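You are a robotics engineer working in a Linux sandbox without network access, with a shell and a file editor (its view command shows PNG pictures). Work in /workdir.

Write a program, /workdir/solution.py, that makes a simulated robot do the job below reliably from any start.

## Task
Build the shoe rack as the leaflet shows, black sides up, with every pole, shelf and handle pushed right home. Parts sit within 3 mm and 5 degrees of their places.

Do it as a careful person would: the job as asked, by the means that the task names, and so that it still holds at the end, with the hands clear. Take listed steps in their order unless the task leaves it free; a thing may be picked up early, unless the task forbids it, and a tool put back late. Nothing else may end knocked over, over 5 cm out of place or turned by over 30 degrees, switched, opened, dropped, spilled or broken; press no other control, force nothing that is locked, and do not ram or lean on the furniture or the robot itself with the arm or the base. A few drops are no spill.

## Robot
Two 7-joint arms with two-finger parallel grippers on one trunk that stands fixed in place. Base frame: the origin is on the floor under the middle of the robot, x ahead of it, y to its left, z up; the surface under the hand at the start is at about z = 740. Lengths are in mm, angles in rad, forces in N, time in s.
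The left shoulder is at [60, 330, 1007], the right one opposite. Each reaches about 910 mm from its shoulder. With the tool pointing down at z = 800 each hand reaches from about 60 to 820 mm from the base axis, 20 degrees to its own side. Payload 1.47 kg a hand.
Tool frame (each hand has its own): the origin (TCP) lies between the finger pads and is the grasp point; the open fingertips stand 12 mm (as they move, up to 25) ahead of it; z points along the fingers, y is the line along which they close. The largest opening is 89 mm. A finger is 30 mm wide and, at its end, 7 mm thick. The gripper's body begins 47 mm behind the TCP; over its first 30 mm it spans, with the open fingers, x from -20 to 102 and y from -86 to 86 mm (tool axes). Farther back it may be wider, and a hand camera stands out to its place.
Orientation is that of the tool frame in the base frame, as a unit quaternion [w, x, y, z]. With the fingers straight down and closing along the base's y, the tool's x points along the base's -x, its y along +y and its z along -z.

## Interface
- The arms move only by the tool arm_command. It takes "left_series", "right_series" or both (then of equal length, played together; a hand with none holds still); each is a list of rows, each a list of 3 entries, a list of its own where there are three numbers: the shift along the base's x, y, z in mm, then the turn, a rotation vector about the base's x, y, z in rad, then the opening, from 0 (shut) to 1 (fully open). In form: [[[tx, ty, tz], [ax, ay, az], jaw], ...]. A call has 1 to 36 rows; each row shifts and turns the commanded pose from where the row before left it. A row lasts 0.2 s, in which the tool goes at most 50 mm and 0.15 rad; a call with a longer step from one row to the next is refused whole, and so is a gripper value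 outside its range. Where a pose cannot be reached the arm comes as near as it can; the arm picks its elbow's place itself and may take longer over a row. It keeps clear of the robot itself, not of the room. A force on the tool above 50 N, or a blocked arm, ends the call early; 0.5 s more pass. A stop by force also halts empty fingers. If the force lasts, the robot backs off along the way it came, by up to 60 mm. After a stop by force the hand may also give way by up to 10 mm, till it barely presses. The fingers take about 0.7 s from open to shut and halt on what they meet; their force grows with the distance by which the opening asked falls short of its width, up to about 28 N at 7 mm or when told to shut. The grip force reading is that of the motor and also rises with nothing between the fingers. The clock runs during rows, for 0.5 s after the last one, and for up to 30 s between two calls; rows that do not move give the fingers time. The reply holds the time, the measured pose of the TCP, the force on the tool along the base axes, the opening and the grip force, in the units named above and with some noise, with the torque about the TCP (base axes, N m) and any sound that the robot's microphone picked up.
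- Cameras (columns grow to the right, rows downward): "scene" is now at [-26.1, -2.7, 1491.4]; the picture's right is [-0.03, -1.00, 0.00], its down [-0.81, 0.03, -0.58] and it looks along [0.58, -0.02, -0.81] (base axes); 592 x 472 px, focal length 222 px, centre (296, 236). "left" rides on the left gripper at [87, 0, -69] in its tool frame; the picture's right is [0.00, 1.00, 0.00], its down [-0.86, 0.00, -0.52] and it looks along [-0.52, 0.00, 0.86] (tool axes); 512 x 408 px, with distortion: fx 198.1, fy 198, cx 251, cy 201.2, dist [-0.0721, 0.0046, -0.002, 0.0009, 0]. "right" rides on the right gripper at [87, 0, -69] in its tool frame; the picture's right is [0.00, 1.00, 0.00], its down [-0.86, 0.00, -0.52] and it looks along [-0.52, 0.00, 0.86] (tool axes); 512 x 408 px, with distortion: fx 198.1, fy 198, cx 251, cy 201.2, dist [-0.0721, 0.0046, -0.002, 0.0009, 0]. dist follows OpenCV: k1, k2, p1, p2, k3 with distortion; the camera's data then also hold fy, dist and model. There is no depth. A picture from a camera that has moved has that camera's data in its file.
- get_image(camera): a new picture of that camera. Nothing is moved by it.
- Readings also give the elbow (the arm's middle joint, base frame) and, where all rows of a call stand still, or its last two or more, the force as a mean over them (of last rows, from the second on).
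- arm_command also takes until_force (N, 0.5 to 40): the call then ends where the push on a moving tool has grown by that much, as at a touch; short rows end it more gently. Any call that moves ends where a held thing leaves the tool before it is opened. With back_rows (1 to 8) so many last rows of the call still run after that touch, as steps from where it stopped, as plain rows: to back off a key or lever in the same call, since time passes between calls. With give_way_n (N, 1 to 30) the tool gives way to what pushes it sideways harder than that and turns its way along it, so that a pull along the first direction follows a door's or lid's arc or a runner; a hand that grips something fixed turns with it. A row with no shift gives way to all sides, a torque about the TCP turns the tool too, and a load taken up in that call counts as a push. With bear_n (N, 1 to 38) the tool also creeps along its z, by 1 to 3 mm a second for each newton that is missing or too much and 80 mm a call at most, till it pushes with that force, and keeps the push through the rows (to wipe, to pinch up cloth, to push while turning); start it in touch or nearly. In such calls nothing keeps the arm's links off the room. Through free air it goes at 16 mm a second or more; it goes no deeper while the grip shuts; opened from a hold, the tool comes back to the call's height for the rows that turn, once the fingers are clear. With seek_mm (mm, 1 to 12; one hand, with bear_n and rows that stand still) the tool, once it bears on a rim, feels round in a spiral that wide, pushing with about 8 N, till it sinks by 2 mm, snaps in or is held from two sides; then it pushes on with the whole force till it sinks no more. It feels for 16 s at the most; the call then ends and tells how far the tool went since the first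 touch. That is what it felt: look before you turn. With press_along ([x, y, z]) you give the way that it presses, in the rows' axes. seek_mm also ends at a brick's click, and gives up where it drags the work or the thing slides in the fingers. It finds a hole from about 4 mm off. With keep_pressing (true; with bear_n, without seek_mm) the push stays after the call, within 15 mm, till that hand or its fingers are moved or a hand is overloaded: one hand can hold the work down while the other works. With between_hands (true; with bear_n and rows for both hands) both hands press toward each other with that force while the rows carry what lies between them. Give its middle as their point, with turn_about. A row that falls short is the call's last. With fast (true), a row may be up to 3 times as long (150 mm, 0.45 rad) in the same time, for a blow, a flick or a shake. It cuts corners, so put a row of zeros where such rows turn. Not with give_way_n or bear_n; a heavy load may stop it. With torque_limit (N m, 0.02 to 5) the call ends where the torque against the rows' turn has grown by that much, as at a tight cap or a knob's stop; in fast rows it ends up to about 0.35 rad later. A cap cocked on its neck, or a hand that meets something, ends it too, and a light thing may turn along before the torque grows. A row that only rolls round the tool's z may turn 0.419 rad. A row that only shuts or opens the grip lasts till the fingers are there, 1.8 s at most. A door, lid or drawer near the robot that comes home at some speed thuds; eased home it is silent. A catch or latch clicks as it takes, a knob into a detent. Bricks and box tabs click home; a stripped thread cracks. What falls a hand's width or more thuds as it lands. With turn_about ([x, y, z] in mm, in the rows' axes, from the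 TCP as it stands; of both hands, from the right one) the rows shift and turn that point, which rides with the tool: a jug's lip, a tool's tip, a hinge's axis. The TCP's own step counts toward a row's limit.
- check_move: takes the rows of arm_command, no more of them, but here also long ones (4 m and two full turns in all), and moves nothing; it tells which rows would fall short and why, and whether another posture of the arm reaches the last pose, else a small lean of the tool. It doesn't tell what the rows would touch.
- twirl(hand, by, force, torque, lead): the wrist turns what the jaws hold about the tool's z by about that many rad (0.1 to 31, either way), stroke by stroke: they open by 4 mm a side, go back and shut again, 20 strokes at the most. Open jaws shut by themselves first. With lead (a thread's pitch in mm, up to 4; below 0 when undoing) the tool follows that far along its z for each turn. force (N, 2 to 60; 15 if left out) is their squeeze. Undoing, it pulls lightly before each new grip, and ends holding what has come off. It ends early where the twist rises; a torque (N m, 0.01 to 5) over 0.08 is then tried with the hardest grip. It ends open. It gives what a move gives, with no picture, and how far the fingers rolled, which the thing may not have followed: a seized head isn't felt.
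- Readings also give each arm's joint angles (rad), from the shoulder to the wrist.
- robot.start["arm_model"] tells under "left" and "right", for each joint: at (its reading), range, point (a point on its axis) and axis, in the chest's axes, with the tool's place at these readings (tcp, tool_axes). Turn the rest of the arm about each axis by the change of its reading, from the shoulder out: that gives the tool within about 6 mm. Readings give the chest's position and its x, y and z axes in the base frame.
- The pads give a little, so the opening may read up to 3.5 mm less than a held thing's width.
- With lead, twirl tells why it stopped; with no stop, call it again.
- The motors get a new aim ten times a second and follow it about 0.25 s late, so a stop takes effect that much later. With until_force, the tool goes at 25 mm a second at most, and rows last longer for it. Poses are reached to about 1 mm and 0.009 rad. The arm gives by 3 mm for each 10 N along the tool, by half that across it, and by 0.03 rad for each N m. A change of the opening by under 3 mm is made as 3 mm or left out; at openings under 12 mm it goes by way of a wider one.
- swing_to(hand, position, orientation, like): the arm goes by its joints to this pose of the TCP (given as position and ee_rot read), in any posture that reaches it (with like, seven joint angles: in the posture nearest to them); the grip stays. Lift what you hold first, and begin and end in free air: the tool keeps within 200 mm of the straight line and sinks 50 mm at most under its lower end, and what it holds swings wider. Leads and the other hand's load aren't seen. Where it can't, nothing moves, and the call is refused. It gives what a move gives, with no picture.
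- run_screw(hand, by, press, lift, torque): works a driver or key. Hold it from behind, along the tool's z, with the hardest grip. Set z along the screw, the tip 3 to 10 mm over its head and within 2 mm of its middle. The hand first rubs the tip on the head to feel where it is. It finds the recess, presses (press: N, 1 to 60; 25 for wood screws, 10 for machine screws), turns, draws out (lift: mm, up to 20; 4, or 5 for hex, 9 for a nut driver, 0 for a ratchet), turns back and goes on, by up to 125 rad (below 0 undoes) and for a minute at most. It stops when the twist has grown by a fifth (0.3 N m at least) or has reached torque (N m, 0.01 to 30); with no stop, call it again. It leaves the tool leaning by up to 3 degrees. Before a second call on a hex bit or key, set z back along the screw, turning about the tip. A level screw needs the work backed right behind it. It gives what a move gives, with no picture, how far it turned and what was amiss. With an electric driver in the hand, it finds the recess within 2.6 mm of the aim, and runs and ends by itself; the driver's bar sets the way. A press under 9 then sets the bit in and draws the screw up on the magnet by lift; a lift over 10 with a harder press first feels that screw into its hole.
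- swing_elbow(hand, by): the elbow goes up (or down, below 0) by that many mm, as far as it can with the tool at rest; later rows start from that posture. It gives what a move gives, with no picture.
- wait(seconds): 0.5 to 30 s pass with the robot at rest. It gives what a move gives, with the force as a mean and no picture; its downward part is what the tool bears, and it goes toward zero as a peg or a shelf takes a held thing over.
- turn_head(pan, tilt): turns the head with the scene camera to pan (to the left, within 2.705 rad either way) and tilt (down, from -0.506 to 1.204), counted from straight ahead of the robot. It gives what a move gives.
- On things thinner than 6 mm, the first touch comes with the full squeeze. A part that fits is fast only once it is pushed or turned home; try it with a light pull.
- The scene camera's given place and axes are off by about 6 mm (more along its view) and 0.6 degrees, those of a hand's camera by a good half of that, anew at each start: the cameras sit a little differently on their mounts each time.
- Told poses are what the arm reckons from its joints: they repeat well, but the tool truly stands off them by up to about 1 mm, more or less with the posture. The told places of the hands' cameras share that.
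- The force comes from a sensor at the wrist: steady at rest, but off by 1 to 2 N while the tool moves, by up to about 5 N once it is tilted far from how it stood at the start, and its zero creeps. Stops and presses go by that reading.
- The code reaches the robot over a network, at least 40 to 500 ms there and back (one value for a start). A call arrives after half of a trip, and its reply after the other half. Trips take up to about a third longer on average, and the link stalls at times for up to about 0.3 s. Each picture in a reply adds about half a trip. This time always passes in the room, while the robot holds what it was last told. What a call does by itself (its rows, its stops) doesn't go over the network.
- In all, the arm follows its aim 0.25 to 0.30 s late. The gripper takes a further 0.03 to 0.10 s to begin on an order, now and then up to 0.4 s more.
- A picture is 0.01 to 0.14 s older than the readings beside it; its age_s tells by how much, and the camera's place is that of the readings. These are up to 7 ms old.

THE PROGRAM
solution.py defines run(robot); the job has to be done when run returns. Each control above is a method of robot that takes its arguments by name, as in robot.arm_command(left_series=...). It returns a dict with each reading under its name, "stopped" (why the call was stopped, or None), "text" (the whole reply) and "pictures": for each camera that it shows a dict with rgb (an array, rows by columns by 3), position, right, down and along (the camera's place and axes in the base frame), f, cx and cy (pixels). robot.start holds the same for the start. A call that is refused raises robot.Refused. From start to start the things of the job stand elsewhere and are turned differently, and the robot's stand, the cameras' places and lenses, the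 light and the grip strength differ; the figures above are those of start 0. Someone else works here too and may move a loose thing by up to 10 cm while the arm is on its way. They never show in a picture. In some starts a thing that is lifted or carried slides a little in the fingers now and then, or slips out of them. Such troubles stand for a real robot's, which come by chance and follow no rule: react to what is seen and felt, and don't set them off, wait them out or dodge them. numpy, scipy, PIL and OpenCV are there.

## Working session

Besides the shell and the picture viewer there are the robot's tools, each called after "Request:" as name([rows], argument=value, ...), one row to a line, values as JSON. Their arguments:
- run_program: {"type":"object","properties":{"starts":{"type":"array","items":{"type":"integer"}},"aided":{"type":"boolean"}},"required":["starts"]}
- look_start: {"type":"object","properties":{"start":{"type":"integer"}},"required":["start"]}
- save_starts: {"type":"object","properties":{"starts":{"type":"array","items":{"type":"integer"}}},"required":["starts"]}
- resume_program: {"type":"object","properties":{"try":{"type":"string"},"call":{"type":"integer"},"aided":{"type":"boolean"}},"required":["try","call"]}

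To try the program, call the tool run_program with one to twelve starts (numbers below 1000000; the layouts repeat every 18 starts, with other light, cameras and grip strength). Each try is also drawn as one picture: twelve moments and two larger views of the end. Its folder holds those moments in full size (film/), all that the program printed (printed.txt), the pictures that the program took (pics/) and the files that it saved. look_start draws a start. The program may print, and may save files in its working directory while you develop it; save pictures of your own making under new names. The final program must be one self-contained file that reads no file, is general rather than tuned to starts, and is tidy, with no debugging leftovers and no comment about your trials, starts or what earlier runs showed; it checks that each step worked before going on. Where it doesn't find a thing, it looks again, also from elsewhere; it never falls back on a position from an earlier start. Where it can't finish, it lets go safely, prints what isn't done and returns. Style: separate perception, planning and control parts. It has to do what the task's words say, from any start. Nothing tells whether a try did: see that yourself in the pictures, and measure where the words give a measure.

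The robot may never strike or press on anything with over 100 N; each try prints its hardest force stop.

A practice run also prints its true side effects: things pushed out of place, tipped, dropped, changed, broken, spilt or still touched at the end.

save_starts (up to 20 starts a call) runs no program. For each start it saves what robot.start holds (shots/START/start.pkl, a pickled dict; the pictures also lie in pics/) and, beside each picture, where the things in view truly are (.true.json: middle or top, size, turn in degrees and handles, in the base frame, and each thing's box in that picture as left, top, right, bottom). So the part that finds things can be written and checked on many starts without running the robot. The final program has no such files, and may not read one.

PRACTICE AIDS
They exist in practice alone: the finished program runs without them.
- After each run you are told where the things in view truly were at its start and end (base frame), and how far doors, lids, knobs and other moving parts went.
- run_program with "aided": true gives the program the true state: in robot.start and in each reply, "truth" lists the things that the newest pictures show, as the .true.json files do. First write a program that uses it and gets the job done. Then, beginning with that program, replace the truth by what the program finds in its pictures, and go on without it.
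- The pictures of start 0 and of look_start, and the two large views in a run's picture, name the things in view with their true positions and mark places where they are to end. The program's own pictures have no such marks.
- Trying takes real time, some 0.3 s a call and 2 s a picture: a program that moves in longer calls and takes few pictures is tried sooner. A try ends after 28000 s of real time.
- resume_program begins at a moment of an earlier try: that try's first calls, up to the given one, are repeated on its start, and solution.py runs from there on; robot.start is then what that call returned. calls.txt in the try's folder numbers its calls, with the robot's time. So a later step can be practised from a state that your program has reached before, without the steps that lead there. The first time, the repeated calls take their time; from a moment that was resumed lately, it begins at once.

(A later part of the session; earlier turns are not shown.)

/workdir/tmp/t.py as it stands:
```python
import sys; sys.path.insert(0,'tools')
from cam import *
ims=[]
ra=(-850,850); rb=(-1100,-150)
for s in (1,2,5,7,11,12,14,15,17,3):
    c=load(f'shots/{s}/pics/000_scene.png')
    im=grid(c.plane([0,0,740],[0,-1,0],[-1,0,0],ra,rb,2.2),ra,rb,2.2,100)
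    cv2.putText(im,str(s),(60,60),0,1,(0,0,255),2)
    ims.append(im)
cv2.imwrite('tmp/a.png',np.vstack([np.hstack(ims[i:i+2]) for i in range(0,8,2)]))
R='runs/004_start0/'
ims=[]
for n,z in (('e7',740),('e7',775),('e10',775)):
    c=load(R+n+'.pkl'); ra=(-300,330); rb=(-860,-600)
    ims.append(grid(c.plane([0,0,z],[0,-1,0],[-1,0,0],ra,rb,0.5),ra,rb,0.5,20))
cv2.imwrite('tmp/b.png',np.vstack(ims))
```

```bash
cd /workdir; cat src/e_job.py src/f_run.py
```

```text
# ======================================================================================
# The job
# ======================================================================================

POLE_GRIP = 25.0          # how far under its top a pole is held
FINGERTIPS = np.array([0, 0, fingertip_reach(0)])
SHELF_GRIP_LEAN = 7 * DEG  # leaning outward, the fingers bear the shelf's overhang without slipping
TRIES = 4


class Builder:
    """Builds the rack in the leaflet's order. Each hand serves its own end of the rack."""

    def __init__(self, robot):
        self.arms = Arms(robot)
        self.cameras = Cameras(robot, self.arms.aim)
        self.layout = Layout()
        self.planner = Planner(robot, self.layout)
        self.loads = {hand: None for hand in HANDS}
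        self.at_rest = {hand: False for hand in HANDS}

    def steps(self):
        """The steps as (name, method, arguments)."""
        steps = [("finding the parts", self.survey, ())]
        steps += [(f"checking the {hand} camera", self.calibrate, (hand,)) for hand in HANDS]
        for storey in (0, 1):
            for hand, x_sign in itertools.product(HANDS, (-1, 1)):
                name = f"{'front' if x_sign < 0 else 'rear'} {hand} pole on shelf {storey + 1}"
                steps.append((name, self.fit_pole, (hand, storey, (x_sign, SIDE[hand]))))
            steps += [(f"{hand} panel on shelf {storey + 1}", self.fit_panel, (hand, storey)) for hand in HANDS[::-1]]
            steps.append((f"shelf {storey + 2}", self.fit_shelf, (HANDS[storey], storey + 1)))
        return steps

    # ---- getting about ----

    def look(self, hand):
        return self.cameras.from_hand(hand, self.arms.pose(hand), self.arms.opening(hand))

    def go(self, hand, goal, ignore=(), stride=40.0):
        route = self.planner.route(hand, self.arms.aim[hand], goal, self.arms.opening(hand), self.loads[hand], ignore)
        self.at_rest[hand] = False
        self.arms.travel(hand, route, stride)
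        if self.planner.elbow_droop(hand, goal, self.arms.elbow(hand)) > 15:
            self.arms.raise_elbow(hand)

    def rest(self, hand):
        if self.at_rest[hand]:
            return
        self.go(hand, self.planner.rest(hand))
        self.at_rest[hand] = True

    # ---- finding things ----

    def survey(self):
        for hand in HANDS:
            pose = self.planner.rest(hand)
            self.arms.swing_to(hand, pose, self.planner.bearing(hand, origin_of(pose)))
        view, layout = self.cameras.overview(), self.layout
        layout.rack, _ = find_on_table(view, cloth_outline, level((500, 0, TABLE_Z), 0), (160, 240), 25 * DEG, 8)
        layout.block, _ = find_on_table(view, block_outline, layout.rack @ shift(240, 0, 0), (120, 200), 35 * DEG, 8, 0.3)
        for hand in HANDS:
            beside = layout.rack @ shift(60, SIDE[hand] * 300, 0)
            layout.stands[hand], _ = find_on_table(view, stand_outline, beside, (200, 100), 25 * DEG, 8, 0.3)
            beyond = layout.rack @ shift(60, SIDE[hand] * 500, 0) @ turn(SIDE[hand] * 90 * DEG * UP)
            layout.spare_shelves[hand], _ = find_on_table(view, cloth_outline, beyond, (140, 220), 25 * DEG, 8)
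        layout.fence_off_leaflet()

    def calibrate(self, hand):
        """Finds how the hand's camera sits, from views of the base shelf's sockets."""
        self.rest(OTHER[hand])
        self.arms.grip(hand, 0)
        layout, sightings = self.layout, []
        for swing, tilt, distance, inward in ((0, 20, 330, 130), (80, 5, 270, 0), (-80, 5, 270, 60),
                                              (-30, 35, 270, 30), (10, 0, 250, 0)):
            target = place(layout.rack_end(0, SIDE[hand]), (0, -SIDE[hand] * inward, 0))
            heading = self.planner.bearing(hand, target) + SIDE[hand] * swing * DEG
            self.go(hand, viewing_pose(target, heading, tilt * DEG, distance))
            view = self.look(hand)
            found = find_shelf(view, layout.rack, 60 if sightings else 120)
            if found:
                layout.rack, sockets = found
                sightings += [(view.pose, signs, unit((spot - view.eye) @ view.pose[:3, :3])) for signs, spot in sockets.items()]
        step, layout.rack, misfit = solve_mount(sightings, layout.rack)
        self.cameras.mount[hand] = nudge(self.cameras.mount[hand], step)
        layout.block = self.find_fixture(hand, "block", block_outline, layout.block, 0.7)
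        layout.stands[hand] = self.find_fixture(hand, "panel stand", stand_outline, layout.stands[hand], 0.4)

    def find_fixture(self, hand, name, outline, guess, clear_score):
        """Finds a wooden fixture from right above it, or else from other sides."""
        target = origin_of(guess) + 30 * UP
        for swing, tilt, distance in ((0, 20, 320), (-25, 30, 350), (25, 25, 350)):
            heading = (yaw_of(guess) + self.planner.bearing(hand, target)) / 2 + swing * DEG
            self.go(hand, self.planner.within_reach(hand, viewing_pose(target, heading, tilt * DEG, distance, 14 * DEG)))
            pose, score = find_on_table(self.look(hand), outline, guess, 70, 10 * DEG, 5, 0.3)
            if score > clear_score:
                return pose
        raise Mishap(f"the {name} was not found")

    # ---- poles ----

    def fit_pole(self, hand, storey, signs):
        self.rest(OTHER[hand])
        held = self.fetch_pole(hand)
        self.insert_pole(hand, storey, signs, held)
        self.press_home(hand, self.layout.pole_top(storey, signs), POLE_RADIUS, [("pole", storey, signs)])

    def track_block(self, view):
        outline = functools.partial(block_outline, empty_holes=self.layout.empty_holes())
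        self.layout.block, support = fit(view, outline, self.layout.block, (2, 2, 0, 0, 0, 0.005))

    def fetch_pole(self, hand):
        """Draws a pole from the block. Returns the pose of its tip in the tool frame."""
        layout, arms = self.layout, self.arms
        own = [hole for hole in layout.full_holes if (hole < 4) == (hand == "left")]
        hole = min(own, key=lambda hole: abs(hole - 3.5))

        def approach(heading, tilt):
            spot = layout.hole_floor(hole) + (POLE_LENGTH - POLE_GRIP) * UP
            return [tool_pose(spot + rise * UP, heading, tilt) for rise in (60, 0)]

        arms.grip(hand, 30)
        tilts = [tilt * DEG for tilt in (15, 20, 10, 25, 30, 5, 35)]
        stance = self.planner.best_stance(hand, layout.hole_floor(hole), approach, 30, tilts, [("hole", hole)])
        for _ in range(TRIES):
            self.go(hand, approach(*stance)[0])
            self.track_block(self.look(hand))
            hover, grasp = approach(*stance)
            if arms.follow(hand, [grasp], 5.0, until_force=5.0):
                arms.align(hand, grasp, np.zeros(3), 0.7)
                if 7 < arms.grip(hand, 0) < 12:
                    gripped_at = arms.pose(hand)[2, 3]
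                    layout.full_holes.remove(hole)
                    arms.move_by(hand, (BLOCK_SIZE[2] - BLOCK_FLOOR + 30) * UP, 6.0)
                    self.track_block(self.look(hand))
                    tip = layout.hole_floor(hole) + (arms.pose(hand)[2, 3] - gripped_at) * UP
                    held = inverse(arms.pose(hand)) @ level(tip, stance[0])
                    self.loads[hand] = rod_balls(place(held, 5 * UP), np.zeros(3), POLE_RADIUS)
                    return held
                arms.grip(hand, 30)
            arms.travel(hand, [hover], 15.0)
        raise StepFailed("no pole could be taken from the block")

    def insert_pole(self, hand, storey, signs, held):
        layout, arms = self.layout, self.arms
        tilt = np.arccos(-held[2, 2])
        for attempt in range(TRIES):
            socket = layout.socket(storey, signs)

            def above_socket(heading, tilt):
                return [level(socket + rise * UP, heading) @ inverse(held) for rise in (20, -SOCKET_DEPTH)]

            heading, _ = self.planner.best_stance(hand, socket, above_socket, 10, [tilt], swings=(0, -20, 20, -40, 40))
            self.go(hand, level(socket + 25 * UP, heading) @ shift(-45, 0, 0) @ inverse(held))
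            view = self.look(hand)
            sockets = find_sockets(view, layout.shelf(storey), 10, [c for c in CORNERS if (storey, c) not in layout.rack_poles])
            if signs not in sockets:
                continue
            layout.rack = settle_on_sockets(view, layout.shelf(storey), sockets) @ shift(0, 0, -storey * TIER)
            socket = sockets[signs]
            point = origin_of(held)
            hover = level(socket + 4 * UP, heading) @ inverse(held)
            arms.travel(hand, [shift(12 * UP) @ hover, hover], 15.0)
            arms.align(hand, hover, point)
            free = arms.force(hand)
            if arms.touch(hand, -15 * UP, 4.0) and place(arms.pose(hand), point)[2] < socket[2] - 3.5:
                arms.press(hand, point, 20.0, socket[2] - SOCKET_DEPTH, free)
                arms.grip(hand, 26)
                self.loads[hand] = None
                layout.rack_poles.append((storey, signs))
                arms.move_by(hand, (POLE_GRIP + 42) * UP)
                return
            arms.travel(hand, [shift(12 * UP) @ hover], 10.0)
        raise StepFailed("the pole did not go into its socket")

    def press_home(self, hand, top, radius, ignore, force=33.0):
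        """Presses with the shut fingertips on a spot that is at top once the part is home."""
        arms = self.arms
        arms.grip(hand, 0)

        def approach(heading, tilt):
            touching = tool_pose(top - radius * UP, heading, tilt) @ shift(-FINGERTIPS - radius * UP)
            return [shift(rise * UP) @ touching for rise in (22, 0)]

        tilts = [tilt * DEG for tilt in (5, 10, 15, 20)]
        hover, home = approach(*self.planner.best_stance(hand, top, approach, 0, tilts, ignore, swings=(0, -30, 30)))
        self.go(hand, hover, ignore)
        arms.align(hand, hover, FINGERTIPS, 0.7)
        free, wanted = arms.force(hand), place(home, FINGERTIPS)[2]
        arms.touch(hand, -28 * UP, 3.0, 2.5)
        height, push = arms.press(hand, FINGERTIPS, force, wanted - 8, free)
        arms.travel(hand, [hover], 10.0)
        return height - wanted, push

    # ---- panels ----

    def fit_panel(self, hand, storey):
        self.rest(OTHER[hand])
        layout, arms, side = self.layout, self.arms, SIDE[hand]
        slot = min(layout.full_slots[hand])
        holds = [tool_pose((offset, 0, 3), 0, tilt * DEG) for offset in (0, -25, 25, -50) for tilt in (5, 15, 25)]
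        over_poles = POLE_LENGTH - SOCKET_DEPTH + 10
        start, end = layout.slot(hand, slot), layout.rack_end(storey, side) @ shift(PANEL_HEIGHT * UP)
        hold = self.planner.best_hold(hand, holds, [[start, shift(130 * UP) @ start], [shift(over_poles * UP) @ end, end]],
                                      24, [("slot", hand, slot)])
        arms.grip(hand, 40)
        self.go(hand, start @ tool_pose((-20, 0, 90), 0, 15 * DEG))
        panel = find_panel(self.look(hand), start, 10)
        arms.grip(hand, 24)
        self.go(hand, panel @ shift(32 * UP) @ hold, [("slot", hand, slot)])
        arms.follow(hand, [panel @ hold], 5.0, until_force=4.0)
        arms.align(hand, panel @ hold, np.zeros(3), 0.7)
        arms.grip(hand, 0)
        held = inverse(arms.pose(hand)) @ panel
        self.look(hand)
        layout.full_slots[hand].remove(slot)
        arms.move_by(hand, 130 * UP, 15.0)
        self.loads[hand] = np.vstack([rod_balls(place(held, (-HALF_SPAN, 0, -z)), place(held, (HALF_SPAN, 0, -z)), 10)
                                      for z in (10, 60, 110)])
        self.look(hand)
        self.go(hand, end @ shift(0, side * 45, over_poles) @ inverse(held))
        self.look(hand)
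        hover = end @ shift(over_poles * UP) @ inverse(held)
        arms.travel(hand, [hover], 15.0)
        arms.align(hand, hover, place(held, [(s * HALF_SPAN, 0, -PANEL_HEIGHT) for s in (1, -1)]), 0.8)
        self.look(hand)
        arms.touch(hand, -(over_poles + 4) * UP, 3.0, 4.5)
        self.look(hand)
        arms.grip(hand, 24)
        self.loads[hand] = None
        layout.rack_panels.append((storey, side))
        arms.move_by(hand, 70 * UP)
        self.look(hand)

    # ---- shelves ----

    def watch_end(self, hand, storey):
        """Brings the hand's camera over its end of the rack, clear of a shelf that comes to this storey."""
        target = place(self.layout.rack_end(storey, SIDE[hand]), (0, -SIDE[hand] * 30, 25))

        def pose_for(heading, tilt):
            return [viewing_pose(target, heading, tilt, 250, 14 * DEG)]

        tilts = [tilt * DEG for tilt in (20, 30, 40, 50)]
        self.arms.grip(hand, 60)
        self.go(hand, pose_for(*self.planner.best_stance(hand, target, pose_for, 60, tilts, swings=(0, -20, 20)))[0])

    def track_rack(self, hand):
        layout = self.layout
        pose, support = find_shelf_outline(self.look(hand), layout.shelf(layout.top_level))
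        layout.rack = pose @ shift(-layout.top_level * TIER * UP)

    def fit_shelf(self, hand, storey):
        layout, arms, side, watcher = self.layout, self.arms, SIDE[hand], OTHER[hand]
        self.watch_end(watcher, storey)
        self.watch_end(hand, storey)
        self.track_rack(hand)
        near_goal = origin_of(layout.rack_end(storey, side))
        held = self.fetch_shelf(hand)
        near, far = corner(0, side), corner(0, -side)
        carried = shift((SOCKET_DEPTH + 25) * UP) @ layout.shelf(storey) @ turn(-side * 6 * DEG * AHEAD, near)
        standby = arms.aim[hand] @ held @ turn(-side * 6 * DEG * AHEAD, near) @ inverse(held)
        back = -np.clip(standby[0, 3] - 300, 0, 50) * AHEAD
        standby = shift(back + (place(carried, near) - place(standby @ held, near)) * UP) @ standby
        arms.travel(hand, [standby], 20.0, 0.05)
        self.look(hand)
        self.track_rack(watcher)
        home = shelf_between(near_goal, origin_of(layout.rack_end(storey, -side)), side, layout.rack[:3, 0])
        arms.travel(hand, [carried @ inverse(held)], 20.0, 0.08)
        for rise in (12, 5, 4):
            believed = arms.pose(hand) @ held
            seen = find_held_shelf(self.look(watcher), believed, side)
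            held = inverse(arms.pose(hand)) @ shelf_between(place(believed, near), place(seen, far), side, believed[:3, 0])
            hover = shift((SOCKET_DEPTH + rise) * UP) @ home @ inverse(held)
            arms.follow(hand, [hover], 8.0, 0.03)
        arms.align(hand, hover, place(held, [near, far]), 1.0)
        self.look(hand)
        free = arms.force(hand)
        arms.touch(hand, -18 * UP, 4.0)
        find_held_shelf(self.look(watcher), arms.pose(hand) @ held, side)
        arms.press(hand, place(held, near), 15.0, near_goal[2], free)
        find_held_shelf(self.look(watcher), arms.pose(hand) @ held, side)
        arms.grip(hand, 19)
        self.loads[hand] = None
        layout.top_level = storey
        arms.move_by(hand, 60 * UP)
        self.look(watcher)
        for presser in (watcher, hand, watcher, hand):
            self.press_home(presser, place(layout.shelf(storey), corner(0, SIDE[presser], 35)), 0, [("shelf", storey)], 44.0)
            self.look(presser)

    def fetch_shelf(self, hand):
        """Lifts the hand's spare shelf by its near end bar. Returns the shelf's pose in the tool frame."""
        layout, arms, side = self.layout, self.arms, SIDE[hand]
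        hold = turn(-side * SHELF_GRIP_LEAN * AHEAD, corner(0, side, 30)) @ tool_pose(corner(0, side, 66), 0, 0)
        arms.grip(hand, 40)
        self.go(hand, layout.spare_shelves[hand] @ tool_pose(corner(-0.2, side, 150), 0, 15 * DEG))
        shelf, sockets = find_shelf(self.look(hand), layout.spare_shelves[hand])
        layout.spare_shelves[hand] = shelf
        arms.grip(hand, 21)
        self.go(hand, shelf @ hold, [("spare", hand)])
        arms.align(hand, shelf @ hold, FINGERTIPS)
        arms.touch(hand, 26 * arms.aim[hand][:3, 2], 2.0)
        arms.grip(hand, 17)
        arms.touch(hand, 4 * arms.aim[hand][:3, 2], 2.0)
        arms.grip(hand, 0)
        held = inverse(arms.pose(hand)) @ shelf
        self.look(hand)
        del layout.spare_shelves[hand]
        self.loads[hand] = np.vstack([rod_balls(*place(held, [corner(x, 1, 23), corner(x, -1, 23)]), 23) for x in (-0.9, 0, 0.9)])
        arms.move_by(hand, 40 * UP, 8.0)
        self.look(hand)
        return held

def run(robot):
    builder = Builder(robot)
    for name, method, arguments in builder.steps():
        method(*arguments)
```

```bash
cd /workdir; cat src/dev.py tools/mk.py tools/lg.py tools/t.py tools/up.py tools/layouts.py; ls runs; nproc; free -g
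```

```text
# ---------------------------------------------------------------- development harness
import pickle, os, time, traceback, functools
np.set_printoptions(precision=1, suppress=True, linewidth=200)
class Spy:
    def __init__(s, robot): s.r=robot; s.n=0; s.start=robot.start; s.Refused=robot.Refused; s.npic=0; s.t=0; s.truth=None
    def __getattr__(s, name):
        f=getattr(s.r,name)
        def g(**kw):
            s.n+=1; r=f(**kw)
            if 'truth' in r: s.truth=r['truth']
            if not T0 and s.truth and name=='get_image': T0.extend(s.truth)
            s.t=r.get('clock',s.t)
            if name!='get_image':
                for l in r['text'].split('\n'):
                    if not l.startswith(('clock','left_','right_','chest','head pan','left joints allow','right joints allow','stops so far')) and 'changed by as much as was asked' not in l: log('  >>',l[:200])
            return r
        return g
SPY=None; T0=[]; LOG=open('log.txt','w')
def log(*a): print('[%d|%.0f]'%(SPY.n,SPY.t),*a,file=LOG,flush=True)
def fmt(v):
    if isinstance(v,np.ndarray) and v.shape==(4,4):
        return '<%.1f %.1f %.1f y%.2f z(%.3f %.3f %.3f)>'%(*v[:3,3],yaw_of(v)/DEG,*v[:3,2])
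    if isinstance(v,(tuple,list)): return '('+', '.join(fmt(x) for x in v)+')'
    if isinstance(v,dict): return '{'+', '.join('%s:%s'%(k,fmt(x)) for k,x in v.items())+'}'
    if isinstance(v,(float,np.floating)): return '%.3f'%v
    if isinstance(v,View): return 'V%s'%getattr(v,'id','')
    if callable(v): return getattr(v,'__name__','f')
    return str(v)
def trace(name,owner=None,args=False,after=None):
    f=getattr(owner,name) if owner else globals()[name]
    @functools.wraps(f)
    def g(*a,**k):
        r=f(*a,**k)
        log(name,fmt(a[1 if owner else 0:]) if args else '','->',fmt(r),after(*a) if after else '')
        return r
    if owner: setattr(owner,name,g)
    else: globals()[name]=g
def swivel(s,hand):
    m=SPY.start['arm_model'][hand]; q=s.reading[hand+'_joint angles']; T=np.eye(4)
    for a,p,at,qq in list(zip(m['axis'],m['point'],m['at'],q))[:4]: T=T@turn(unit(a)*(qq-at),np.array(p))
    S=np.array(m['point'][0]); W=place(T,m['point'][5])-S; E=place(T,m['point'][3])-S; w=unit(W); e=unit(E-w*(E@w)); up=unit(UP-w*w[2])
    return SIDE[hand]*np.arctan2(e@np.cross(up,w),e@up)/DEG
def armstate(s,hand,*a):
    r=s.reading; return '%s at %s F%s T%s o%.1f j3 %.2f j7 %.2f sw%.0f'%(hand,fmt(s.pose(hand)),s.force(hand),r[hand+'_wrist_torque'],s.opening(hand),r[hand+'_joint angles'][2],r[hand+'_joint angles'][6],swivel(s,hand))
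for n in [n for n in list(globals()) if n.startswith('find_') and n!='find_bore']+['solve_mount']: trace(n)
for n in ('travel','align','grip','touch','press','swing_to','raise_elbow'): trace(n,Arms,after=armstate)
trace('best_stance',Planner); trace('press_home',Builder)
_route=Planner.route
def route(s,hand,start,goal,opening,load=None,ignore=()):
    r=_route(s,hand,start,goal,opening,load,ignore); path=[start]+r
    ps=np.array([blend(a,b,k/12) for a,b in zip(path,path[1:]) for k in range(13)])
    log('route',[tuple(np.round(origin_of(p)).astype(int).tolist()) for p in r],'gap %.0f stretch %.0f'%(s.gaps(hand,ps,opening,load,ignore).min(),s.stretch(hand,ps).max())); return r
Planner.route=route
_vinit=View.__init__
def vinit(s,picture,pose=None):
    _vinit(s,picture,pose); s.picture=picture; s.id=SPY.n
View.__init__=vinit
def saveview(v,name,**kw):
    p={k:x for k,x in v.picture.items() if k!='rgb'}
    cv2.imwrite('v%04d.png'%v.id,v.picture['rgb'][:,:,::-1]); pickle.dump(dict(picture=p,pose=v.pose,name=name,truth=SPY.truth,**kw),open('v%04d.pkl'%v.id,'wb')); log('view',v.id,name)
    if SPY.truth and TRUTH: log('   truth',' '.join('%s%s|%s,%s'%(t['name'].split()[1][:2],[int(c) for c in t['centre']],t['yaw'],t['tilt']) for t in SPY.truth if t['name'].split()[1] in TRUTH and not any(u['name']==t['name'] and np.linalg.norm(np.subtract(u['centre'],t['centre']))<4 for u in T0)))
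_fh=Cameras.from_hand; _ov=Cameras.overview
def fh(s,hand,tool,opening):
    v=_fh(s,hand,tool,opening); saveview(v,hand,tool=tool,opening=opening); return v
def ov(s):
    v=_ov(s); saveview(v,'scene'); return v
Cameras.from_hand=fh; Cameras.overview=ov
def getstate(b):
    return dict(layout=b.layout.__dict__,aim=b.arms.aim,jaw=b.arms.jaw,reading={k:v for k,v in b.arms.reading.items() if k not in('pictures','truth')},
      cameras={k:v for k,v in b.cameras.__dict__.items() if k!='robot'},own={k:v for k,v in b.__dict__.items() if k not in('arms','cameras','layout','planner','robot','steps')},n=SPY.n)
def run(robot):
    global SPY
    SPY=Spy(robot); first=0
    if RESUME:
        st=pickle.load(open(RESUME,'rb')); SPY.start=st['start']; first=st['step']; SPY.n=st['n']
    b=Builder(SPY)
    if RESUME:
        b.layout.__dict__.update(st['layout']); b.arms.aim=st['aim']; b.arms.jaw=st['jaw']; b.arms.reading=st['reading']; b.cameras.__dict__.update(st['cameras']); b.__dict__.update(st['own'])
    t0=time.process_time(); steps=b.steps()
    def wrap(i,name,method):
        def g(*a):
            if not os.path.exists('s%02d.pkl'%i): pickle.dump(dict(getstate(b),start=SPY.start,step=i),open('s%02d.pkl'%i,'wb'))
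            log('=====',i,name)
            try: return method(*a)
            except Exception as e:
                log('EXC',traceback.format_exc()[-900:] if not isinstance(e,(Mishap,StepFailed)) else repr(e)); print('step',i,name,'call',SPY.n,repr(e)[:150]); raise
        return g
    todo=[(name,wrap(i,name,m),a) for i,(name,m,a) in enumerate(steps)][first:STOP]
    b.steps=lambda: todo
    if hasattr(b,'build'): b.build()
    else:
        try:
            for name,m,a in todo: m(*a)
        except Exception: pass
    pickle.dump(dict(getstate(b),start=SPY.start,step=first+len(todo)),open('s%02d.pkl'%(first+len(todo)),'wb'))
    print('calls',SPY.n,'clock',SPY.t,'cpu %.0f'%(time.process_time()-t0))
#!/usr/bin/env python3
"""mk.py final | mk.py [resume=RUN:STEP] [stop=N] [truth=pole,shelf]"""
import sys,pickle,glob,types
src=''.join(open(f'/workdir/src/{p}.py').read() for p in ('a_head','b_see','c_plan','d_move','e_job','f_run'))
if 'final' not in sys.argv:
    o=dict(a.split('=') for a in sys.argv[1:]); res=None
    if 'resume' in o:
        r,s=o['resume'].split(':'); d=glob.glob('/workdir/runs/%03d_*'%int(r))[0]; res='%s/s%02d.pkl'%(d,int(s))
        print('try',d.split('/')[-1],'call',pickle.load(open(res,'rb'))['n'])
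    src+='\nRESUME=%r\nSTOP=%s\nTRUTH=%r\n'%(res,o.get('stop','None'),o.get('truth','').split(',') if 'truth' in o else None)+open('/workdir/src/dev.py').read()
    if 'extra' in o: src+=open(o['extra']).read()
open('/workdir/solution.py','w').write(src)
compile(src,'solution.py','exec')
#!/usr/bin/env python3
"""lg.py RUN [from_step [to_step]] [-g regex] [-v regex] : compact log"""
import sys,glob,re
a=sys.argv[1:]; g=v=None
if '-g' in a: i=a.index('-g'); g=a[i+1]; del a[i:i+2]
if '-v' in a: i=a.index('-v'); v=a[i+1]; del a[i:i+2]
d=glob.glob('/workdir/runs/%03d_*'%int(a[0]))[0]; lo=int(a[1]) if len(a)>1 else 0; hi=int(a[2]) if len(a)>2 else 999
step=-1
for l in open(d+'/log.txt'):
    m=re.search(r'===== (\d+)',l)
    if m: step=int(m.group(1))
    if not lo<=step<=hi: continue
    if not m and ((g and not re.search(g,l)) or (v and re.search(v,l))): continue
    l=re.sub(r' T\[[^\]]*\]','',l); l=re.sub(r' j3 \S+ j7 \S+','',l); l=l.replace('  -> None','').replace(' z(0.000 0.000 1.000)','').replace('  ->',' ->'); l=re.sub(r'\|\d+\]',']',l); l=re.sub(r' +',' ',l)
    print(l.rstrip()[:230])
import sys,pickle,glob,time,json
import numpy as np, cv2
from scipy.spatial.transform import Rotation
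def loadsrc(g,parts=('a_head','b_see')):
    for p in parts: exec(compile(open(f'/workdir/src/{p}.py').read(),p,'exec'),g)
def draw(view,rgb,items,scale=3,crop=None,inv=np.linalg.inv):
    im=cv2.resize(rgb[:,:,::-1],None,fx=scale,fy=scale,interpolation=cv2.INTER_CUBIC)
    m=cv2.resize(np.isnan(view.layers[...,0]).astype(np.uint8),None,fx=scale,fy=scale,interpolation=cv2.INTER_NEAREST)
    cs,_=cv2.findContours(m,cv2.RETR_LIST,cv2.CHAIN_APPROX_NONE); cv2.drawContours(im,cs,-1,(255,128,0),1)
    for k,(outline,pose) in enumerate(items):
        T=inv(pose); rows=outline(T[:3,:3]@view.eye+T[:3,3])
        uv=(view.project(rows[:,:3]@pose[:3,:3].T+pose[:3,3])+0.5)*scale-0.5
        for u,v in uv:
            if abs(u)<9999 and abs(v)<9999: cv2.circle(im,(int(u*16),int(v*16)),16,[(0,0,255),(0,255,0),(0,255,255),(255,0,255)][k%4],-1,cv2.LINE_AA,4)
    if crop: im=im[crop[1]*scale:crop[3]*scale,crop[0]*scale:crop[2]*scale]
    return im
def montage(ims,out,width=1800):
    H=max(i.shape[0] for i in ims); W=max(i.shape[1] for i in ims)
    ims=[cv2.copyMakeBorder(i,0,H-i.shape[0],0,W-i.shape[1],0) for i in ims]
    nc=max(1,min(len(ims),width//W))
    while len(ims)%nc: ims.append(ims[0]*0)
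    cv2.imwrite(out,np.vstack([np.hstack(ims[i:i+nc]) for i in range(0,len(ims),nc)]))
def loadview(g,run,n):
    d=glob.glob('/workdir/runs/%03d_*'%run)[0]; m=pickle.load(open('%s/v%04d.pkl'%(d,n),'rb'))
    p=dict(m['picture'],rgb=cv2.imread('%s/v%04d.png'%(d,n))[:,:,::-1].copy()); v=g['View'](p,m['pose']); v.rgb=p['rgb']; v.meta=m
    if 'tool' in m: v.tool=m['tool']; v.hide_gripper(v.tool,m['opening'])
    return v
def loadstate(run,step):
    return pickle.load(open(glob.glob('/workdir/runs/%03d_*'%run)[0]+'/s%02d.pkl'%step,'rb'))
import sys,cv2,numpy as np
# up.py out scale [rot] files...
out=sys.argv[1]; sc=float(sys.argv[2]); ims=[]
for f in sys.argv[3:]:
    crop=None
    if ':' in f: f,c=f.split(':'); crop=[int(v) for v in c.split(',')]
    im=cv2.imread(f)
    if crop: im=im[crop[1]:crop[3],crop[0]:crop[2]]
    if im.shape[1]!=592 or crop: im=im[::-1,::-1] if 'scene' not in f and 'film' not in f else im
    ims.append(cv2.resize(im,None,fx=sc,fy=sc,interpolation=cv2.INTER_CUBIC))
H=max(i.shape[0] for i in ims); W=max(i.shape[1] for i in ims)
ims=[cv2.copyMakeBorder(i,0,H-i.shape[0],0,W-i.shape[1],0) for i in ims]
nc=max(1,min(len(ims),1700//W))
while len(ims)%nc: ims.append(ims[0]*0)
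cv2.imwrite(out,np.vstack([np.hstack(ims[i:i+nc]) for i in range(0,len(ims),nc)]))
import json,glob
for s in range(18):
    th={}
    for c in ['scene','left','right']:
        for t in json.load(open(f'shots/{s}/pics/000_{c}.true.json'))['things']:
            th[(t['name'],tuple(t['centre']))]=t
    print('--',s)
    for n in sorted(set(k[0] for k in th)):
        L=sorted([t for k,t in th.items() if k[0]==n],key=lambda t:t['centre'][1])
        print(n,set(tuple(t['size']) for t in L),' '.join('(%d,%d,%d|%d,%d)'%(*t['centre'],t['yaw'],t['tilt']) for t in L))
002_start1
003_start0
004_start0
005_start0
006_start0
007_start0
008_start0
009_start0
010_start0
011_start0
012_start0
013_start0
014_start0
015_start0
016_start0
017_start0
018_start0
019_start0
020_start0
021_start0
022_start0
2
               total        used        free      shared  buff/cache   available
Mem:               3           0           3           0           0           3
Swap:              0           0           0
```

```bash
cd /workdir; python3 tools/mk.py resume=22:10 truth=shelf,panel,pole; ls runs/022_start0 | head -50
```

```text
try 022_start0 call 391
calls.txt
film
film.png
log.txt
pics
printed.txt
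s09.pkl
s10.pkl
solution.py
v0281.pkl
v0281.png
v0284.pkl
v0284.png
v0293.pkl
v0293.png
v0295.pkl
v0295.png
v0297.pkl
v0297.png
v0298.pkl
v0298.png
v0300.pkl
v0300.png
v0302.pkl
v0302.png
v0304.pkl
v0304.png
v0310.pkl
v0310.png
v0312.pkl
v0312.png
v0320.pkl
v0320.png
v0323.pkl
v0323.png
v0341.pkl
v0341.png
v0359.pkl
v0359.png
v0374.pkl
v0374.png
v0391.pkl
v0391.png
```

Request:
resume_program(try="022_start0", call=391, aided=true)

```text
start 0: the program ran to its end; ended at 520 s after 19 calls; force stops 1, the hardest at 50 N; side effects: sr pole is still touched; picture: runs/023_start0/film.png
truly, at the start (base frame, mm): cloth shelf middle [461.0, -37.0, 763.0], turned -90.0 degrees; cloth shelf middle [470.0, 460.0, 763.0], turned 1.0 degrees; cloth shelf middle [473.0, -503.0, 763.0], turned -1.0 degrees; steel pole middle [667.0, 102.0, 825.0], turned -86.0 degrees; steel pole middle [674.0, 52.0, 825.0], turned -86.0 degrees; steel pole middle [675.0, 5.0, 825.0], turned -86.0 degrees; steel pole middle [679.0, -46.0, 825.0], turned -86.0 degrees; sleeved panel middle [525.0, 258.0, 812.0], turned -88.0 degrees; sleeved panel middle [470.0, -299.0, 812.0], turned -90.0 degrees; steel pole middle [683.0, -96.0, 825.0], turned -86.0 degrees; steel pole middle [689.0, -144.0, 825.0], turned -86.0 degrees; steel pole middle [694.0, -197.0, 825.0], turned -86.0 degrees; steel pole middle [698.0, -245.0, 825.0], turned -86.0 degrees; sleeved panel middle [524.0, 308.0, 812.0], turned -88.0 degrees; sleeved panel middle [470.0, -349.0, 812.0], turned -90.0 degrees; rack handle middle [279.0, 130.0, 748.0], turned -1.0 degrees
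truly, at the end (base frame, mm): cloth shelf middle [462.0, -44.0, 763.0], turned -91.0 degrees; cloth shelf middle [474.0, 458.0, 763.0], turned 0.0 degrees; cloth shelf middle [473.0, -503.0, 763.0], turned -1.0 degrees; steel pole middle [668.0, 101.0, 825.0], turned -86.0 degrees; steel pole middle [321.0, 188.0, 1061.0], turned -40.0 degrees; steel pole middle [566.0, 155.0, 851.0], turned -26.0 degrees; steel pole middle [364.0, 158.0, 851.0], turned -53.0 degrees; sleeved panel middle [464.0, 157.0, 846.0], turned -91.0 degrees; sleeved panel middle [458.0, -248.0, 846.0], turned -91.0 degrees; steel pole middle [357.0, -245.0, 850.0], turned -140.0 degrees; steel pole middle [560.0, -248.0, 850.0], turned -142.0 degrees; steel pole middle [694.0, -197.0, 825.0], turned -86.0 degrees; steel pole middle [698.0, -245.0, 825.0], turned -86.0 degrees; sleeved panel middle [524.0, 308.0, 812.0], turned -88.0 degrees; sleeved panel middle [470.0, -349.0, 812.0], turned -90.0 degrees; rack handle middle [279.0, 130.0, 748.0], turned -1.0 degrees
step 10 front left pole on shelf 2 call 410 StepFailed('the pole did not go into its socket')
calls 410 clock 520.1 cpu 1
```

```bash
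cd /workdir; python3 tools/lg.py 23; ls runs/023_start0
```

```text
[391] ===== 10 front left pole on shelf 2
[391] route [(300, -475, 1180)] gap 10 stretch 467
[393] travel right at <301.0 -474.1 1179.7 y-30.85 z(-0.005 -0.005 -1.000)> F[ 0.5 -0.2 -0.3] o0.0 sw12
[394] grip -> 30.000 left at <469.0 162.7 955.1 y-22.46 z(0.151 -0.030 -0.988)> F[-0.7 0.5 0.3] o30.0 sw-2
[394] best_stance -> (-1.296, 0.262)
[394] route [(459, 169, 1032), (673, 54, 1032), (673, 54, 939)] gap 11 stretch 612
[396] travel left at <673.5 53.6 940.0 y-74.35 z(0.071 -0.248 -0.966)> F[-0.5 0. 0.2] o30.0 sw8
[397] view 397 left
[397] truth
[399] align left at <674.4 54.4 878.8 y-74.18 z(0.070 -0.247 -0.967)> F[-0.5 0.3 0.5] o30.0 sw9
[400] grip -> 10.100 left at <674.4 54.4 878.8 y-74.18 z(0.070 -0.247 -0.967)> F[-0.6 0.3 0.5] o10.1 sw9
[402] view 402 left
[402] truth po[674, 52, 887]|-86.0,2
[402] best_stance -> (-0.495, 0.259)
[402] route [(610, 84, 1155), (320, 190, 1155), (320, 190, 1115)] gap 29 stretch 615
[403] travel left at <319.9 189.2 1114.8 y-28.83 z(0.224 -0.123 -0.967)> F[-0.4 0.4 0.7] o10.1 sw-24
[404] view 404 left
[404] truth po[321, 188, 1061]|-40.0,2
[404] find_sockets -> {}
[404] best_stance -> (-0.495, 0.259)
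[404] route [(320, 190, 1115)] gap 40 stretch 363
[405] travel left at <319.9 189.3 1114.9 y-28.83 z(0.224 -0.123 -0.967)> F[-0.3 0.4 0.7] o10.1 sw-24
[406] view 406 left
[406] truth po[321, 188, 1061]|-40.0,2
[406] find_sockets -> {}
[406] best_stance -> (-0.495, 0.259)
[406] route [(320, 190, 1115)] gap 40 stretch 363
[407] travel left at <319.9 189.3 1114.9 y-28.83 z(0.224 -0.123 -0.967)> F[-0.3 0.5 0.8] o10.1 sw-24
[408] view 408 left
[408] truth po[321, 188, 1061]|-40.0,2
[408] find_sockets -> {}
[408] best_stance -> (-0.495, 0.259)
[408] route [(320, 190, 1115)] gap 40 stretch 363
[409] travel left at <319.9 189.3 1114.9 y-28.83 z(0.224 -0.123 -0.967)> F[-0.3 0.4 0.6] o10.1 sw-24
[410] view 410 left
[410] truth po[321, 188, 1061]|-40.0,2
[410] find_sockets -> {}
[410] EXC StepFailed('the pole did not go into its socket')
calls.txt
film
film.png
log.txt
pics
printed.txt
s10.pkl
s17.pkl
solution.py
v0397.pkl
v0397.png
v0402.pkl
v0402.png
v0404.pkl
v0404.png
v0406.pkl
v0406.png
v0408.pkl
v0408.png
v0410.pkl
v0410.png
```

```bash
cd /workdir; python3 tools/up.py tmp/a.png 2 runs/023_start0/v0404.png
```

```text
(no output)
```

View /workdir/tmp/a.png

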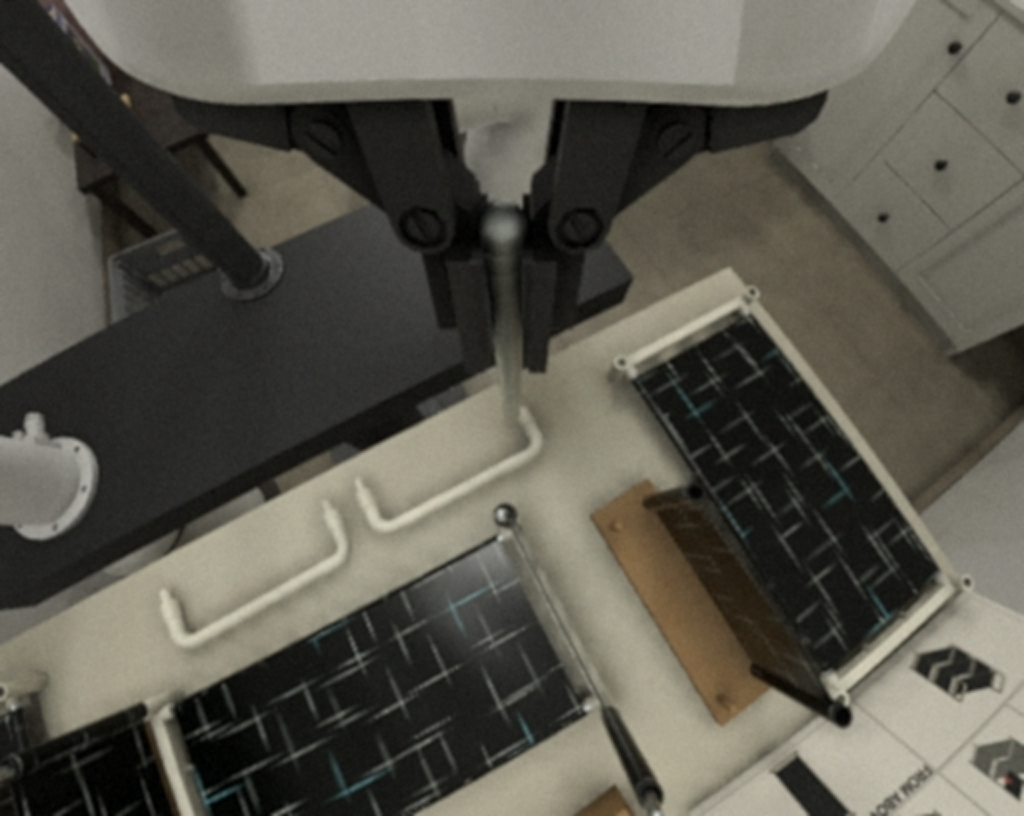

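```bash
cd /workdir; wc -l runs/022_start0/calls.txt runs/023_start0/calls.txt; sed -n 275,330p runs/022_start0/calls.txt | cut -c1-150; echo; tail -5 runs/022_start0/calls.txt | cut -c1-150; echo; sed -n 385,400p runs/023_start0/calls.txt | cut -c1-150
```

```text
  391 runs/022_start0/calls.txt
  410 runs/023_start0/calls.txt
  801 total
275 366.8 s arm_command
276 366.9 s get_image
277 368.4 s arm_command
278 370.6 s arm_command
279 372.2 s arm_command
280 374.0 s arm_command
281 374.1 s get_image
282 375.8 s arm_command
283 379.6 s arm_command
284 379.7 s get_image
285 381.6 s arm_command
286 382.8 s arm_command
287 383.6 s arm_command
288 384.4 s arm_command
289 387.3 s arm_command
290 388.5 s arm_command
291 389.5 s arm_command
292 390.9 s arm_command
293 391.0 s get_image
294 392.8 s arm_command
295 392.9 s get_image
296 395.4 s arm_command
297 395.4 s get_image
298 395.6 s get_image
299 400.4 s arm_command
300 400.5 s get_image
301 402.1 s arm_command
302 402.2 s get_image
303 403.2 s arm_command
304 403.3 s get_image
305 404.3 s arm_command
306 405.1 s arm_command
307 405.9 s arm_command
308 406.8 s arm_command
309 407.6 s arm_command
310 407.6 s get_image
311 409.9 s arm_command
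312 410.0 s get_image
313 411.2 s arm_command
314 412.1 s arm_command
315 412.9 s arm_command
316 413.7 s arm_command
317 414.5 s arm_command
318 415.3 s arm_command
319 416.3 s arm_command
320 416.4 s get_image
321 418.0 s arm_command
322 419.6 s arm_command
323 419.7 s get_image
324 421.6 s arm_command
325 423.2 s arm_command
326 425.3 s arm_command
327 426.3 s arm_command
328 427.3 s arm_command
329 428.3 s arm_command
330 429.3 s arm_command

387 490.0 s arm_command
388 490.8 s arm_command
389 492.7 s arm_command
390 493.9 s arm_command
391 493.9 s get_image

385 488.5 s arm_command
386 489.3 s arm_command
387 490.2 s arm_command
388 491.2 s arm_command
389 493.0 s arm_command
390 494.2 s arm_command
391 494.3 s get_image
392 496.9 s arm_command
393 497.7 s arm_command
394 499.1 s arm_command
395 503.1 s arm_command
396 504.1 s arm_command
397 504.2 s get_image
398 507.5 s arm_command
399 508.3 s arm_command
400 509.9 s arm_command
```

View /workdir/runs/023_start0/film.png

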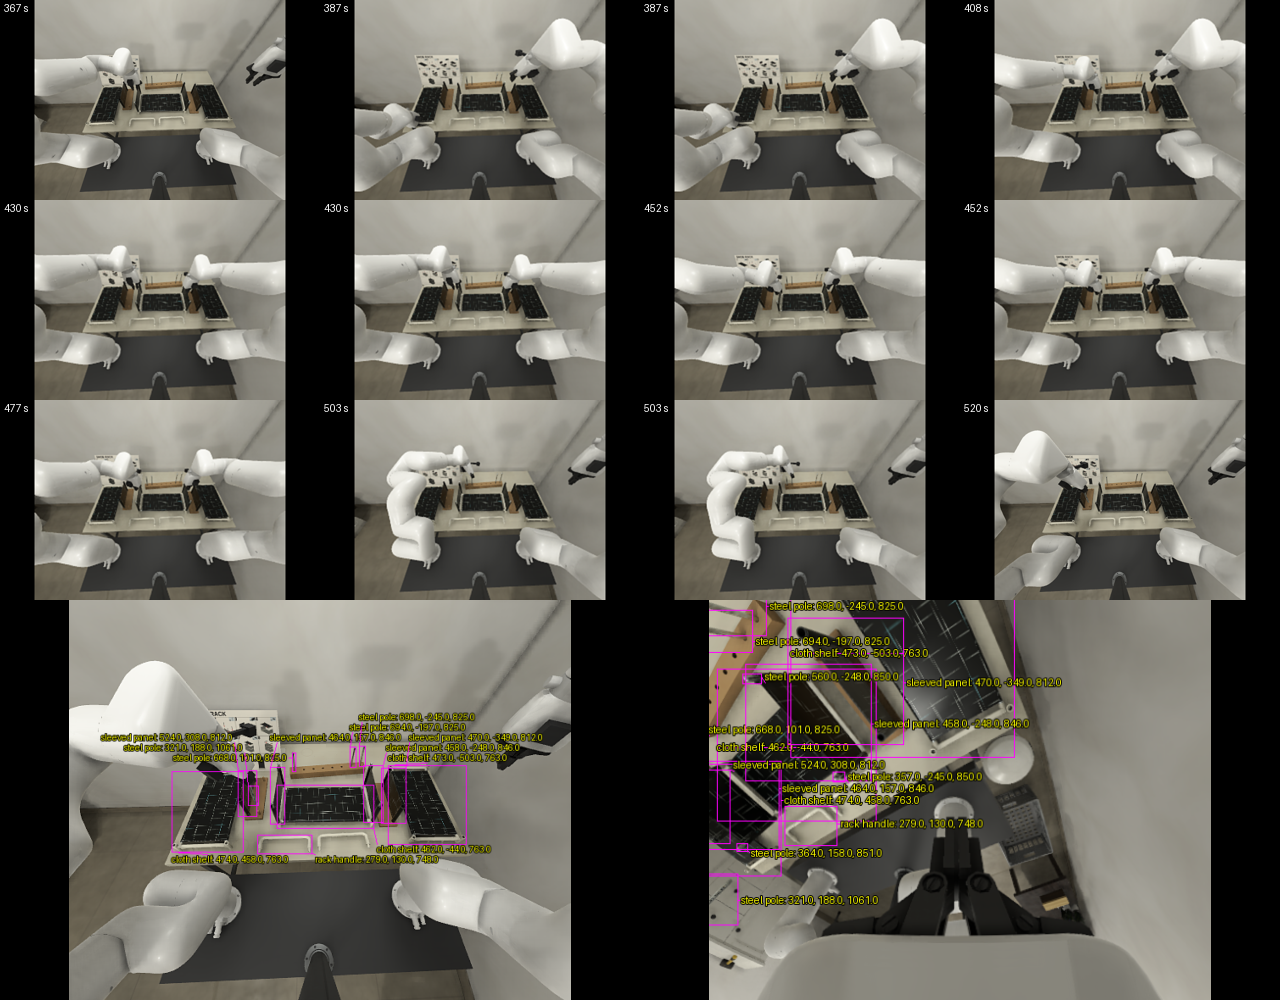

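```bash
cd /workdir; python3 tools/lg.py 22 | head -40; cat > solution.py <<'E'
import cv2
def run(robot):
    s=robot.start
    print(s['text'][:1500])
    r=robot.get_image(camera='left'); cv2.imwrite('l.png',r['pictures']['left']['rgb'][:,:,::-1])
    print([t for t in r['truth'] if 'shelf' in t['name']])
E
```

```text
[276] ===== 9 shelf 2
[277] grip -> 60.100 right at <300.1 -475.7 1180.2 y-31.43 z(-0.003 0.005 -1.000)> F[ 0.1 0.2 -0.4] o60.1 sw14
[277] best_stance -> (0.296, 0.349)
[277] route [(377, -233, 1136)] gap 190 stretch 467
[278] travel right at <377.2 -233.0 1136.2 y16.68 z(0.319 0.097 -0.943)> F[ 0. -0.1 0.2] o60.1 sw-8
[279] grip -> 60.100 left at <459.2 167.4 978.6 y0.00 z(0.084 -0.000 -0.996)> F[-0.5 0. 0.2] o60.1 sw-2
[279] best_stance -> (-0.449, 0.349)
[279] route [(384, 174, 1136)] gap 58 stretch 398
[280] travel left at <381.9 174.6 1135.9 y-25.86 z(0.310 -0.146 -0.939)> F[-0.4 0.3 0.3] o60.1 sw-5
[281] view 281 left
[281] truth
[281] find_on_table -> (<461.4 -36.2 740.0 y0.12>, 0.882)
[281] find_shelf_outline -> (<461.4 -36.2 740.0 y0.09>, 0.706)
[282] grip -> 40.200 left at <382.5 174.5 1136.3 y-25.86 z(0.310 -0.146 -0.939)> F[-0.4 0.2 0.6] o40.2 sw-5
[282] route [(279, 444, 890)] gap 80 stretch 392
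[283] travel left at <278.4 444.9 889.7 y90.55 z(-0.005 0.251 -0.968)> F[-0.4 -0.2 0.4] o40.2 sw-15
[284] view 284 left
[284] truth
[284] find_on_table -> (<456.4 459.1 740.0 y90.78>, 0.641)
[284] find_shelf_outline -> (<469.7 459.4 740.0 y90.75>, 0.442)
[284] find_sockets -> {(-1, 1):[268.3 356. 786. ], (1, 1):[265.6 558.5 786. ]}
[284] find_shelf -> (<469.9 459.9 740.0 y90.77>, {(-1, 1):[268.3 356. 786. ], (1, 1):[265.6 558.5 786. ]})
[285] grip -> 20.700 left at <278.7 444.9 889.7 y90.38 z(-0.005 0.254 -0.967)> F[-0.5 -0.2 0.5] o20.7 sw-15
[285] route [(263, 457, 806)] gap 41 stretch 190
[286] travel left at <262.9 457.9 805.5 y90.63 z(0.114 -0.004 -0.993)> F[-0.7 0.3 0.6] o20.7 sw2
[288] align left at <262.7 456.9 805.5 y90.64 z(0.116 -0.002 -0.993)> F[-0.5 0.4 0.6] o20.7 sw2
[289] touch -> True left at <264.2 457.6 787.4 y90.64 z(0.116 -0.002 -0.993)> F[-0.6 0.6 1.1] o20.7 sw2
[290] grip -> 16.800 left at <264.2 457.6 787.5 y90.64 z(0.116 -0.002 -0.993)> F[-0.6 0.3 0.7] o16.8 sw2
[291] touch -> True left at <264.2 457.6 787.5 y90.64 z(0.116 -0.002 -0.993)> F[-0.7 0.1 0.4] o16.8 sw2
[292] grip -> 12.900 left at <264.2 457.6 787.6 y90.64 z(0.110 -0.002 -0.994)> F[-1.3 -0.2 3.2] o12.9 sw2
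[293] view 293 left
[293] truth
[295] view 295 left
[295] truth sh[469, 460, 806]|1.0,1
[296] travel left at <263.5 457.6 999.5 y90.49 z(0.221 0.002 -0.975)> F[-0.6 0.3 -0.5] o12.9 sw8
[297] view 297 left
[297] truth sh[470, 459, 998]|0.0,7
[298] view 298 right
[298] truth sh[470, 459, 998]|0.0,7
[298] find_on_table -> (<459.5 -48.5 740.0 y-0.25>, 0.891)
```

Request:
resume_program(try="023_start0", call=294, aided=true)

```text
start 0: the program ran to its end; ended at 393 s after 1 calls; force stops 0; side effects: sr shelf is still touched; picture: runs/024_start0/film.png
truly, at the start (base frame, mm): cloth shelf middle [461.0, -37.0, 763.0], turned -90.0 degrees; cloth shelf middle [470.0, 460.0, 763.0], turned 1.0 degrees; cloth shelf middle [473.0, -503.0, 763.0], turned -1.0 degrees; steel pole middle [667.0, 102.0, 825.0], turned -86.0 degrees; steel pole middle [674.0, 52.0, 825.0], turned -86.0 degrees; steel pole middle [675.0, 5.0, 825.0], turned -86.0 degrees; steel pole middle [679.0, -46.0, 825.0], turned -86.0 degrees; sleeved panel middle [525.0, 258.0, 812.0], turned -88.0 degrees; sleeved panel middle [470.0, -299.0, 812.0], turned -90.0 degrees; steel pole middle [683.0, -96.0, 825.0], turned -86.0 degrees; steel pole middle [689.0, -144.0, 825.0], turned -86.0 degrees; steel pole middle [694.0, -197.0, 825.0], turned -86.0 degrees; steel pole middle [698.0, -245.0, 825.0], turned -86.0 degrees; sleeved panel middle [524.0, 308.0, 812.0], turned -88.0 degrees; sleeved panel middle [470.0, -349.0, 812.0], turned -90.0 degrees; rack handle middle [279.0, 130.0, 748.0], turned -1.0 degrees
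truly, at the end (base frame, mm): cloth shelf middle [459.0, -36.0, 763.0], turned -90.0 degrees; cloth shelf middle [469.0, 460.0, 806.0], turned 1.0 degrees; cloth shelf middle [473.0, -503.0, 763.0], turned -1.0 degrees; steel pole middle [667.0, 102.0, 825.0], turned -86.0 degrees; steel pole middle [674.0, 52.0, 825.0], turned -86.0 degrees; steel pole middle [561.0, 166.0, 850.0], turned -26.0 degrees; steel pole middle [358.0, 167.0, 850.0], turned -53.0 degrees; sleeved panel middle [461.0, 166.0, 846.0], turned -90.0 degrees; sleeved panel middle [458.0, -239.0, 846.0], turned -90.0 degrees; steel pole middle [357.0, -238.0, 849.0], turned -139.0 degrees; steel pole middle [560.0, -239.0, 849.0], turned -141.0 degrees; steel pole middle [694.0, -197.0, 825.0], turned -86.0 degrees; steel pole middle [698.0, -245.0, 825.0], turned -86.0 degrees; sleeved panel middle [524.0, 308.0, 812.0], turned -88.0 degrees; sleeved panel middle [470.0, -349.0, 812.0], turned -90.0 degrees; rack handle middle [279.0, 130.0, 748.0], turned -1.0 degrees
clock: 392.8
left_position: [264.3, 457.2, 828.0]
left_ee_rot: [0.044, 0.702, 0.71, 0.042]
left_contact_force: [-0.5, 0.4, -0.7]
left_wrist_torque: [-0.07, 0.17, -0.01]
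left_opening: 12.9
left_finger_force: 28.0
left_joint angles: [-0.564, -0.702, -0.052, 3.096, 0.059, 0.649, 0.93]
left_elbow: [-67.2, 253.0, 1264.9]
right_position: [377.3, -233.4, 1136.2]
right_ee_rot: [-0.026, 0.975, 0.143, 0.167]
right_contact_force: [0.1, 0.2, -0.1]
right_wrist_torque: [-0.03, 0.02, -0.02]
right_opening: 60.1
right_finger_force: 0.1
right_joint angles: [0.14, -0.759, 0.094, 2.295, 0.096, 1.265, -0.084]
right_elbow: [-102.9, -348.0, 1255.9]
left joints allow a turn about the tool's z of: [4.712, -2.443]
chest position: [-0.0, -0.1, 1007.1]
chest axes: [[1.0, 0.0, 0.0], [0.0, 1.0, 0.0], [0.0, 0.0, 1.0]]
head pan, tilt: [-0.035, 0.953]
[{'name': 'cloth shelf', 'centre': [459.0, -36.0, 763.0], 'size': [423.0, 219.0, 46.0], 'yaw': -90.0, 'tilt': 0, 'foot_top_z': [740.0, 786.0]}, {'name': 'cloth shelf', 'centre': [469.0, 460.0, 806.0], 'size': [423.0, 219.0, 46.0], 'yaw': 1.0, 'tilt': 1, 'foot_top_z': [780.0, 831.0]}, {'name': 'cloth shelf', 'centre': [473.0, -503.0, 763.0], 'size': [423.0, 219.0, 46.0], 'yaw': -1.0, 'tilt': 0, 'foot_top_z': [740.0, 786.0]}]
```

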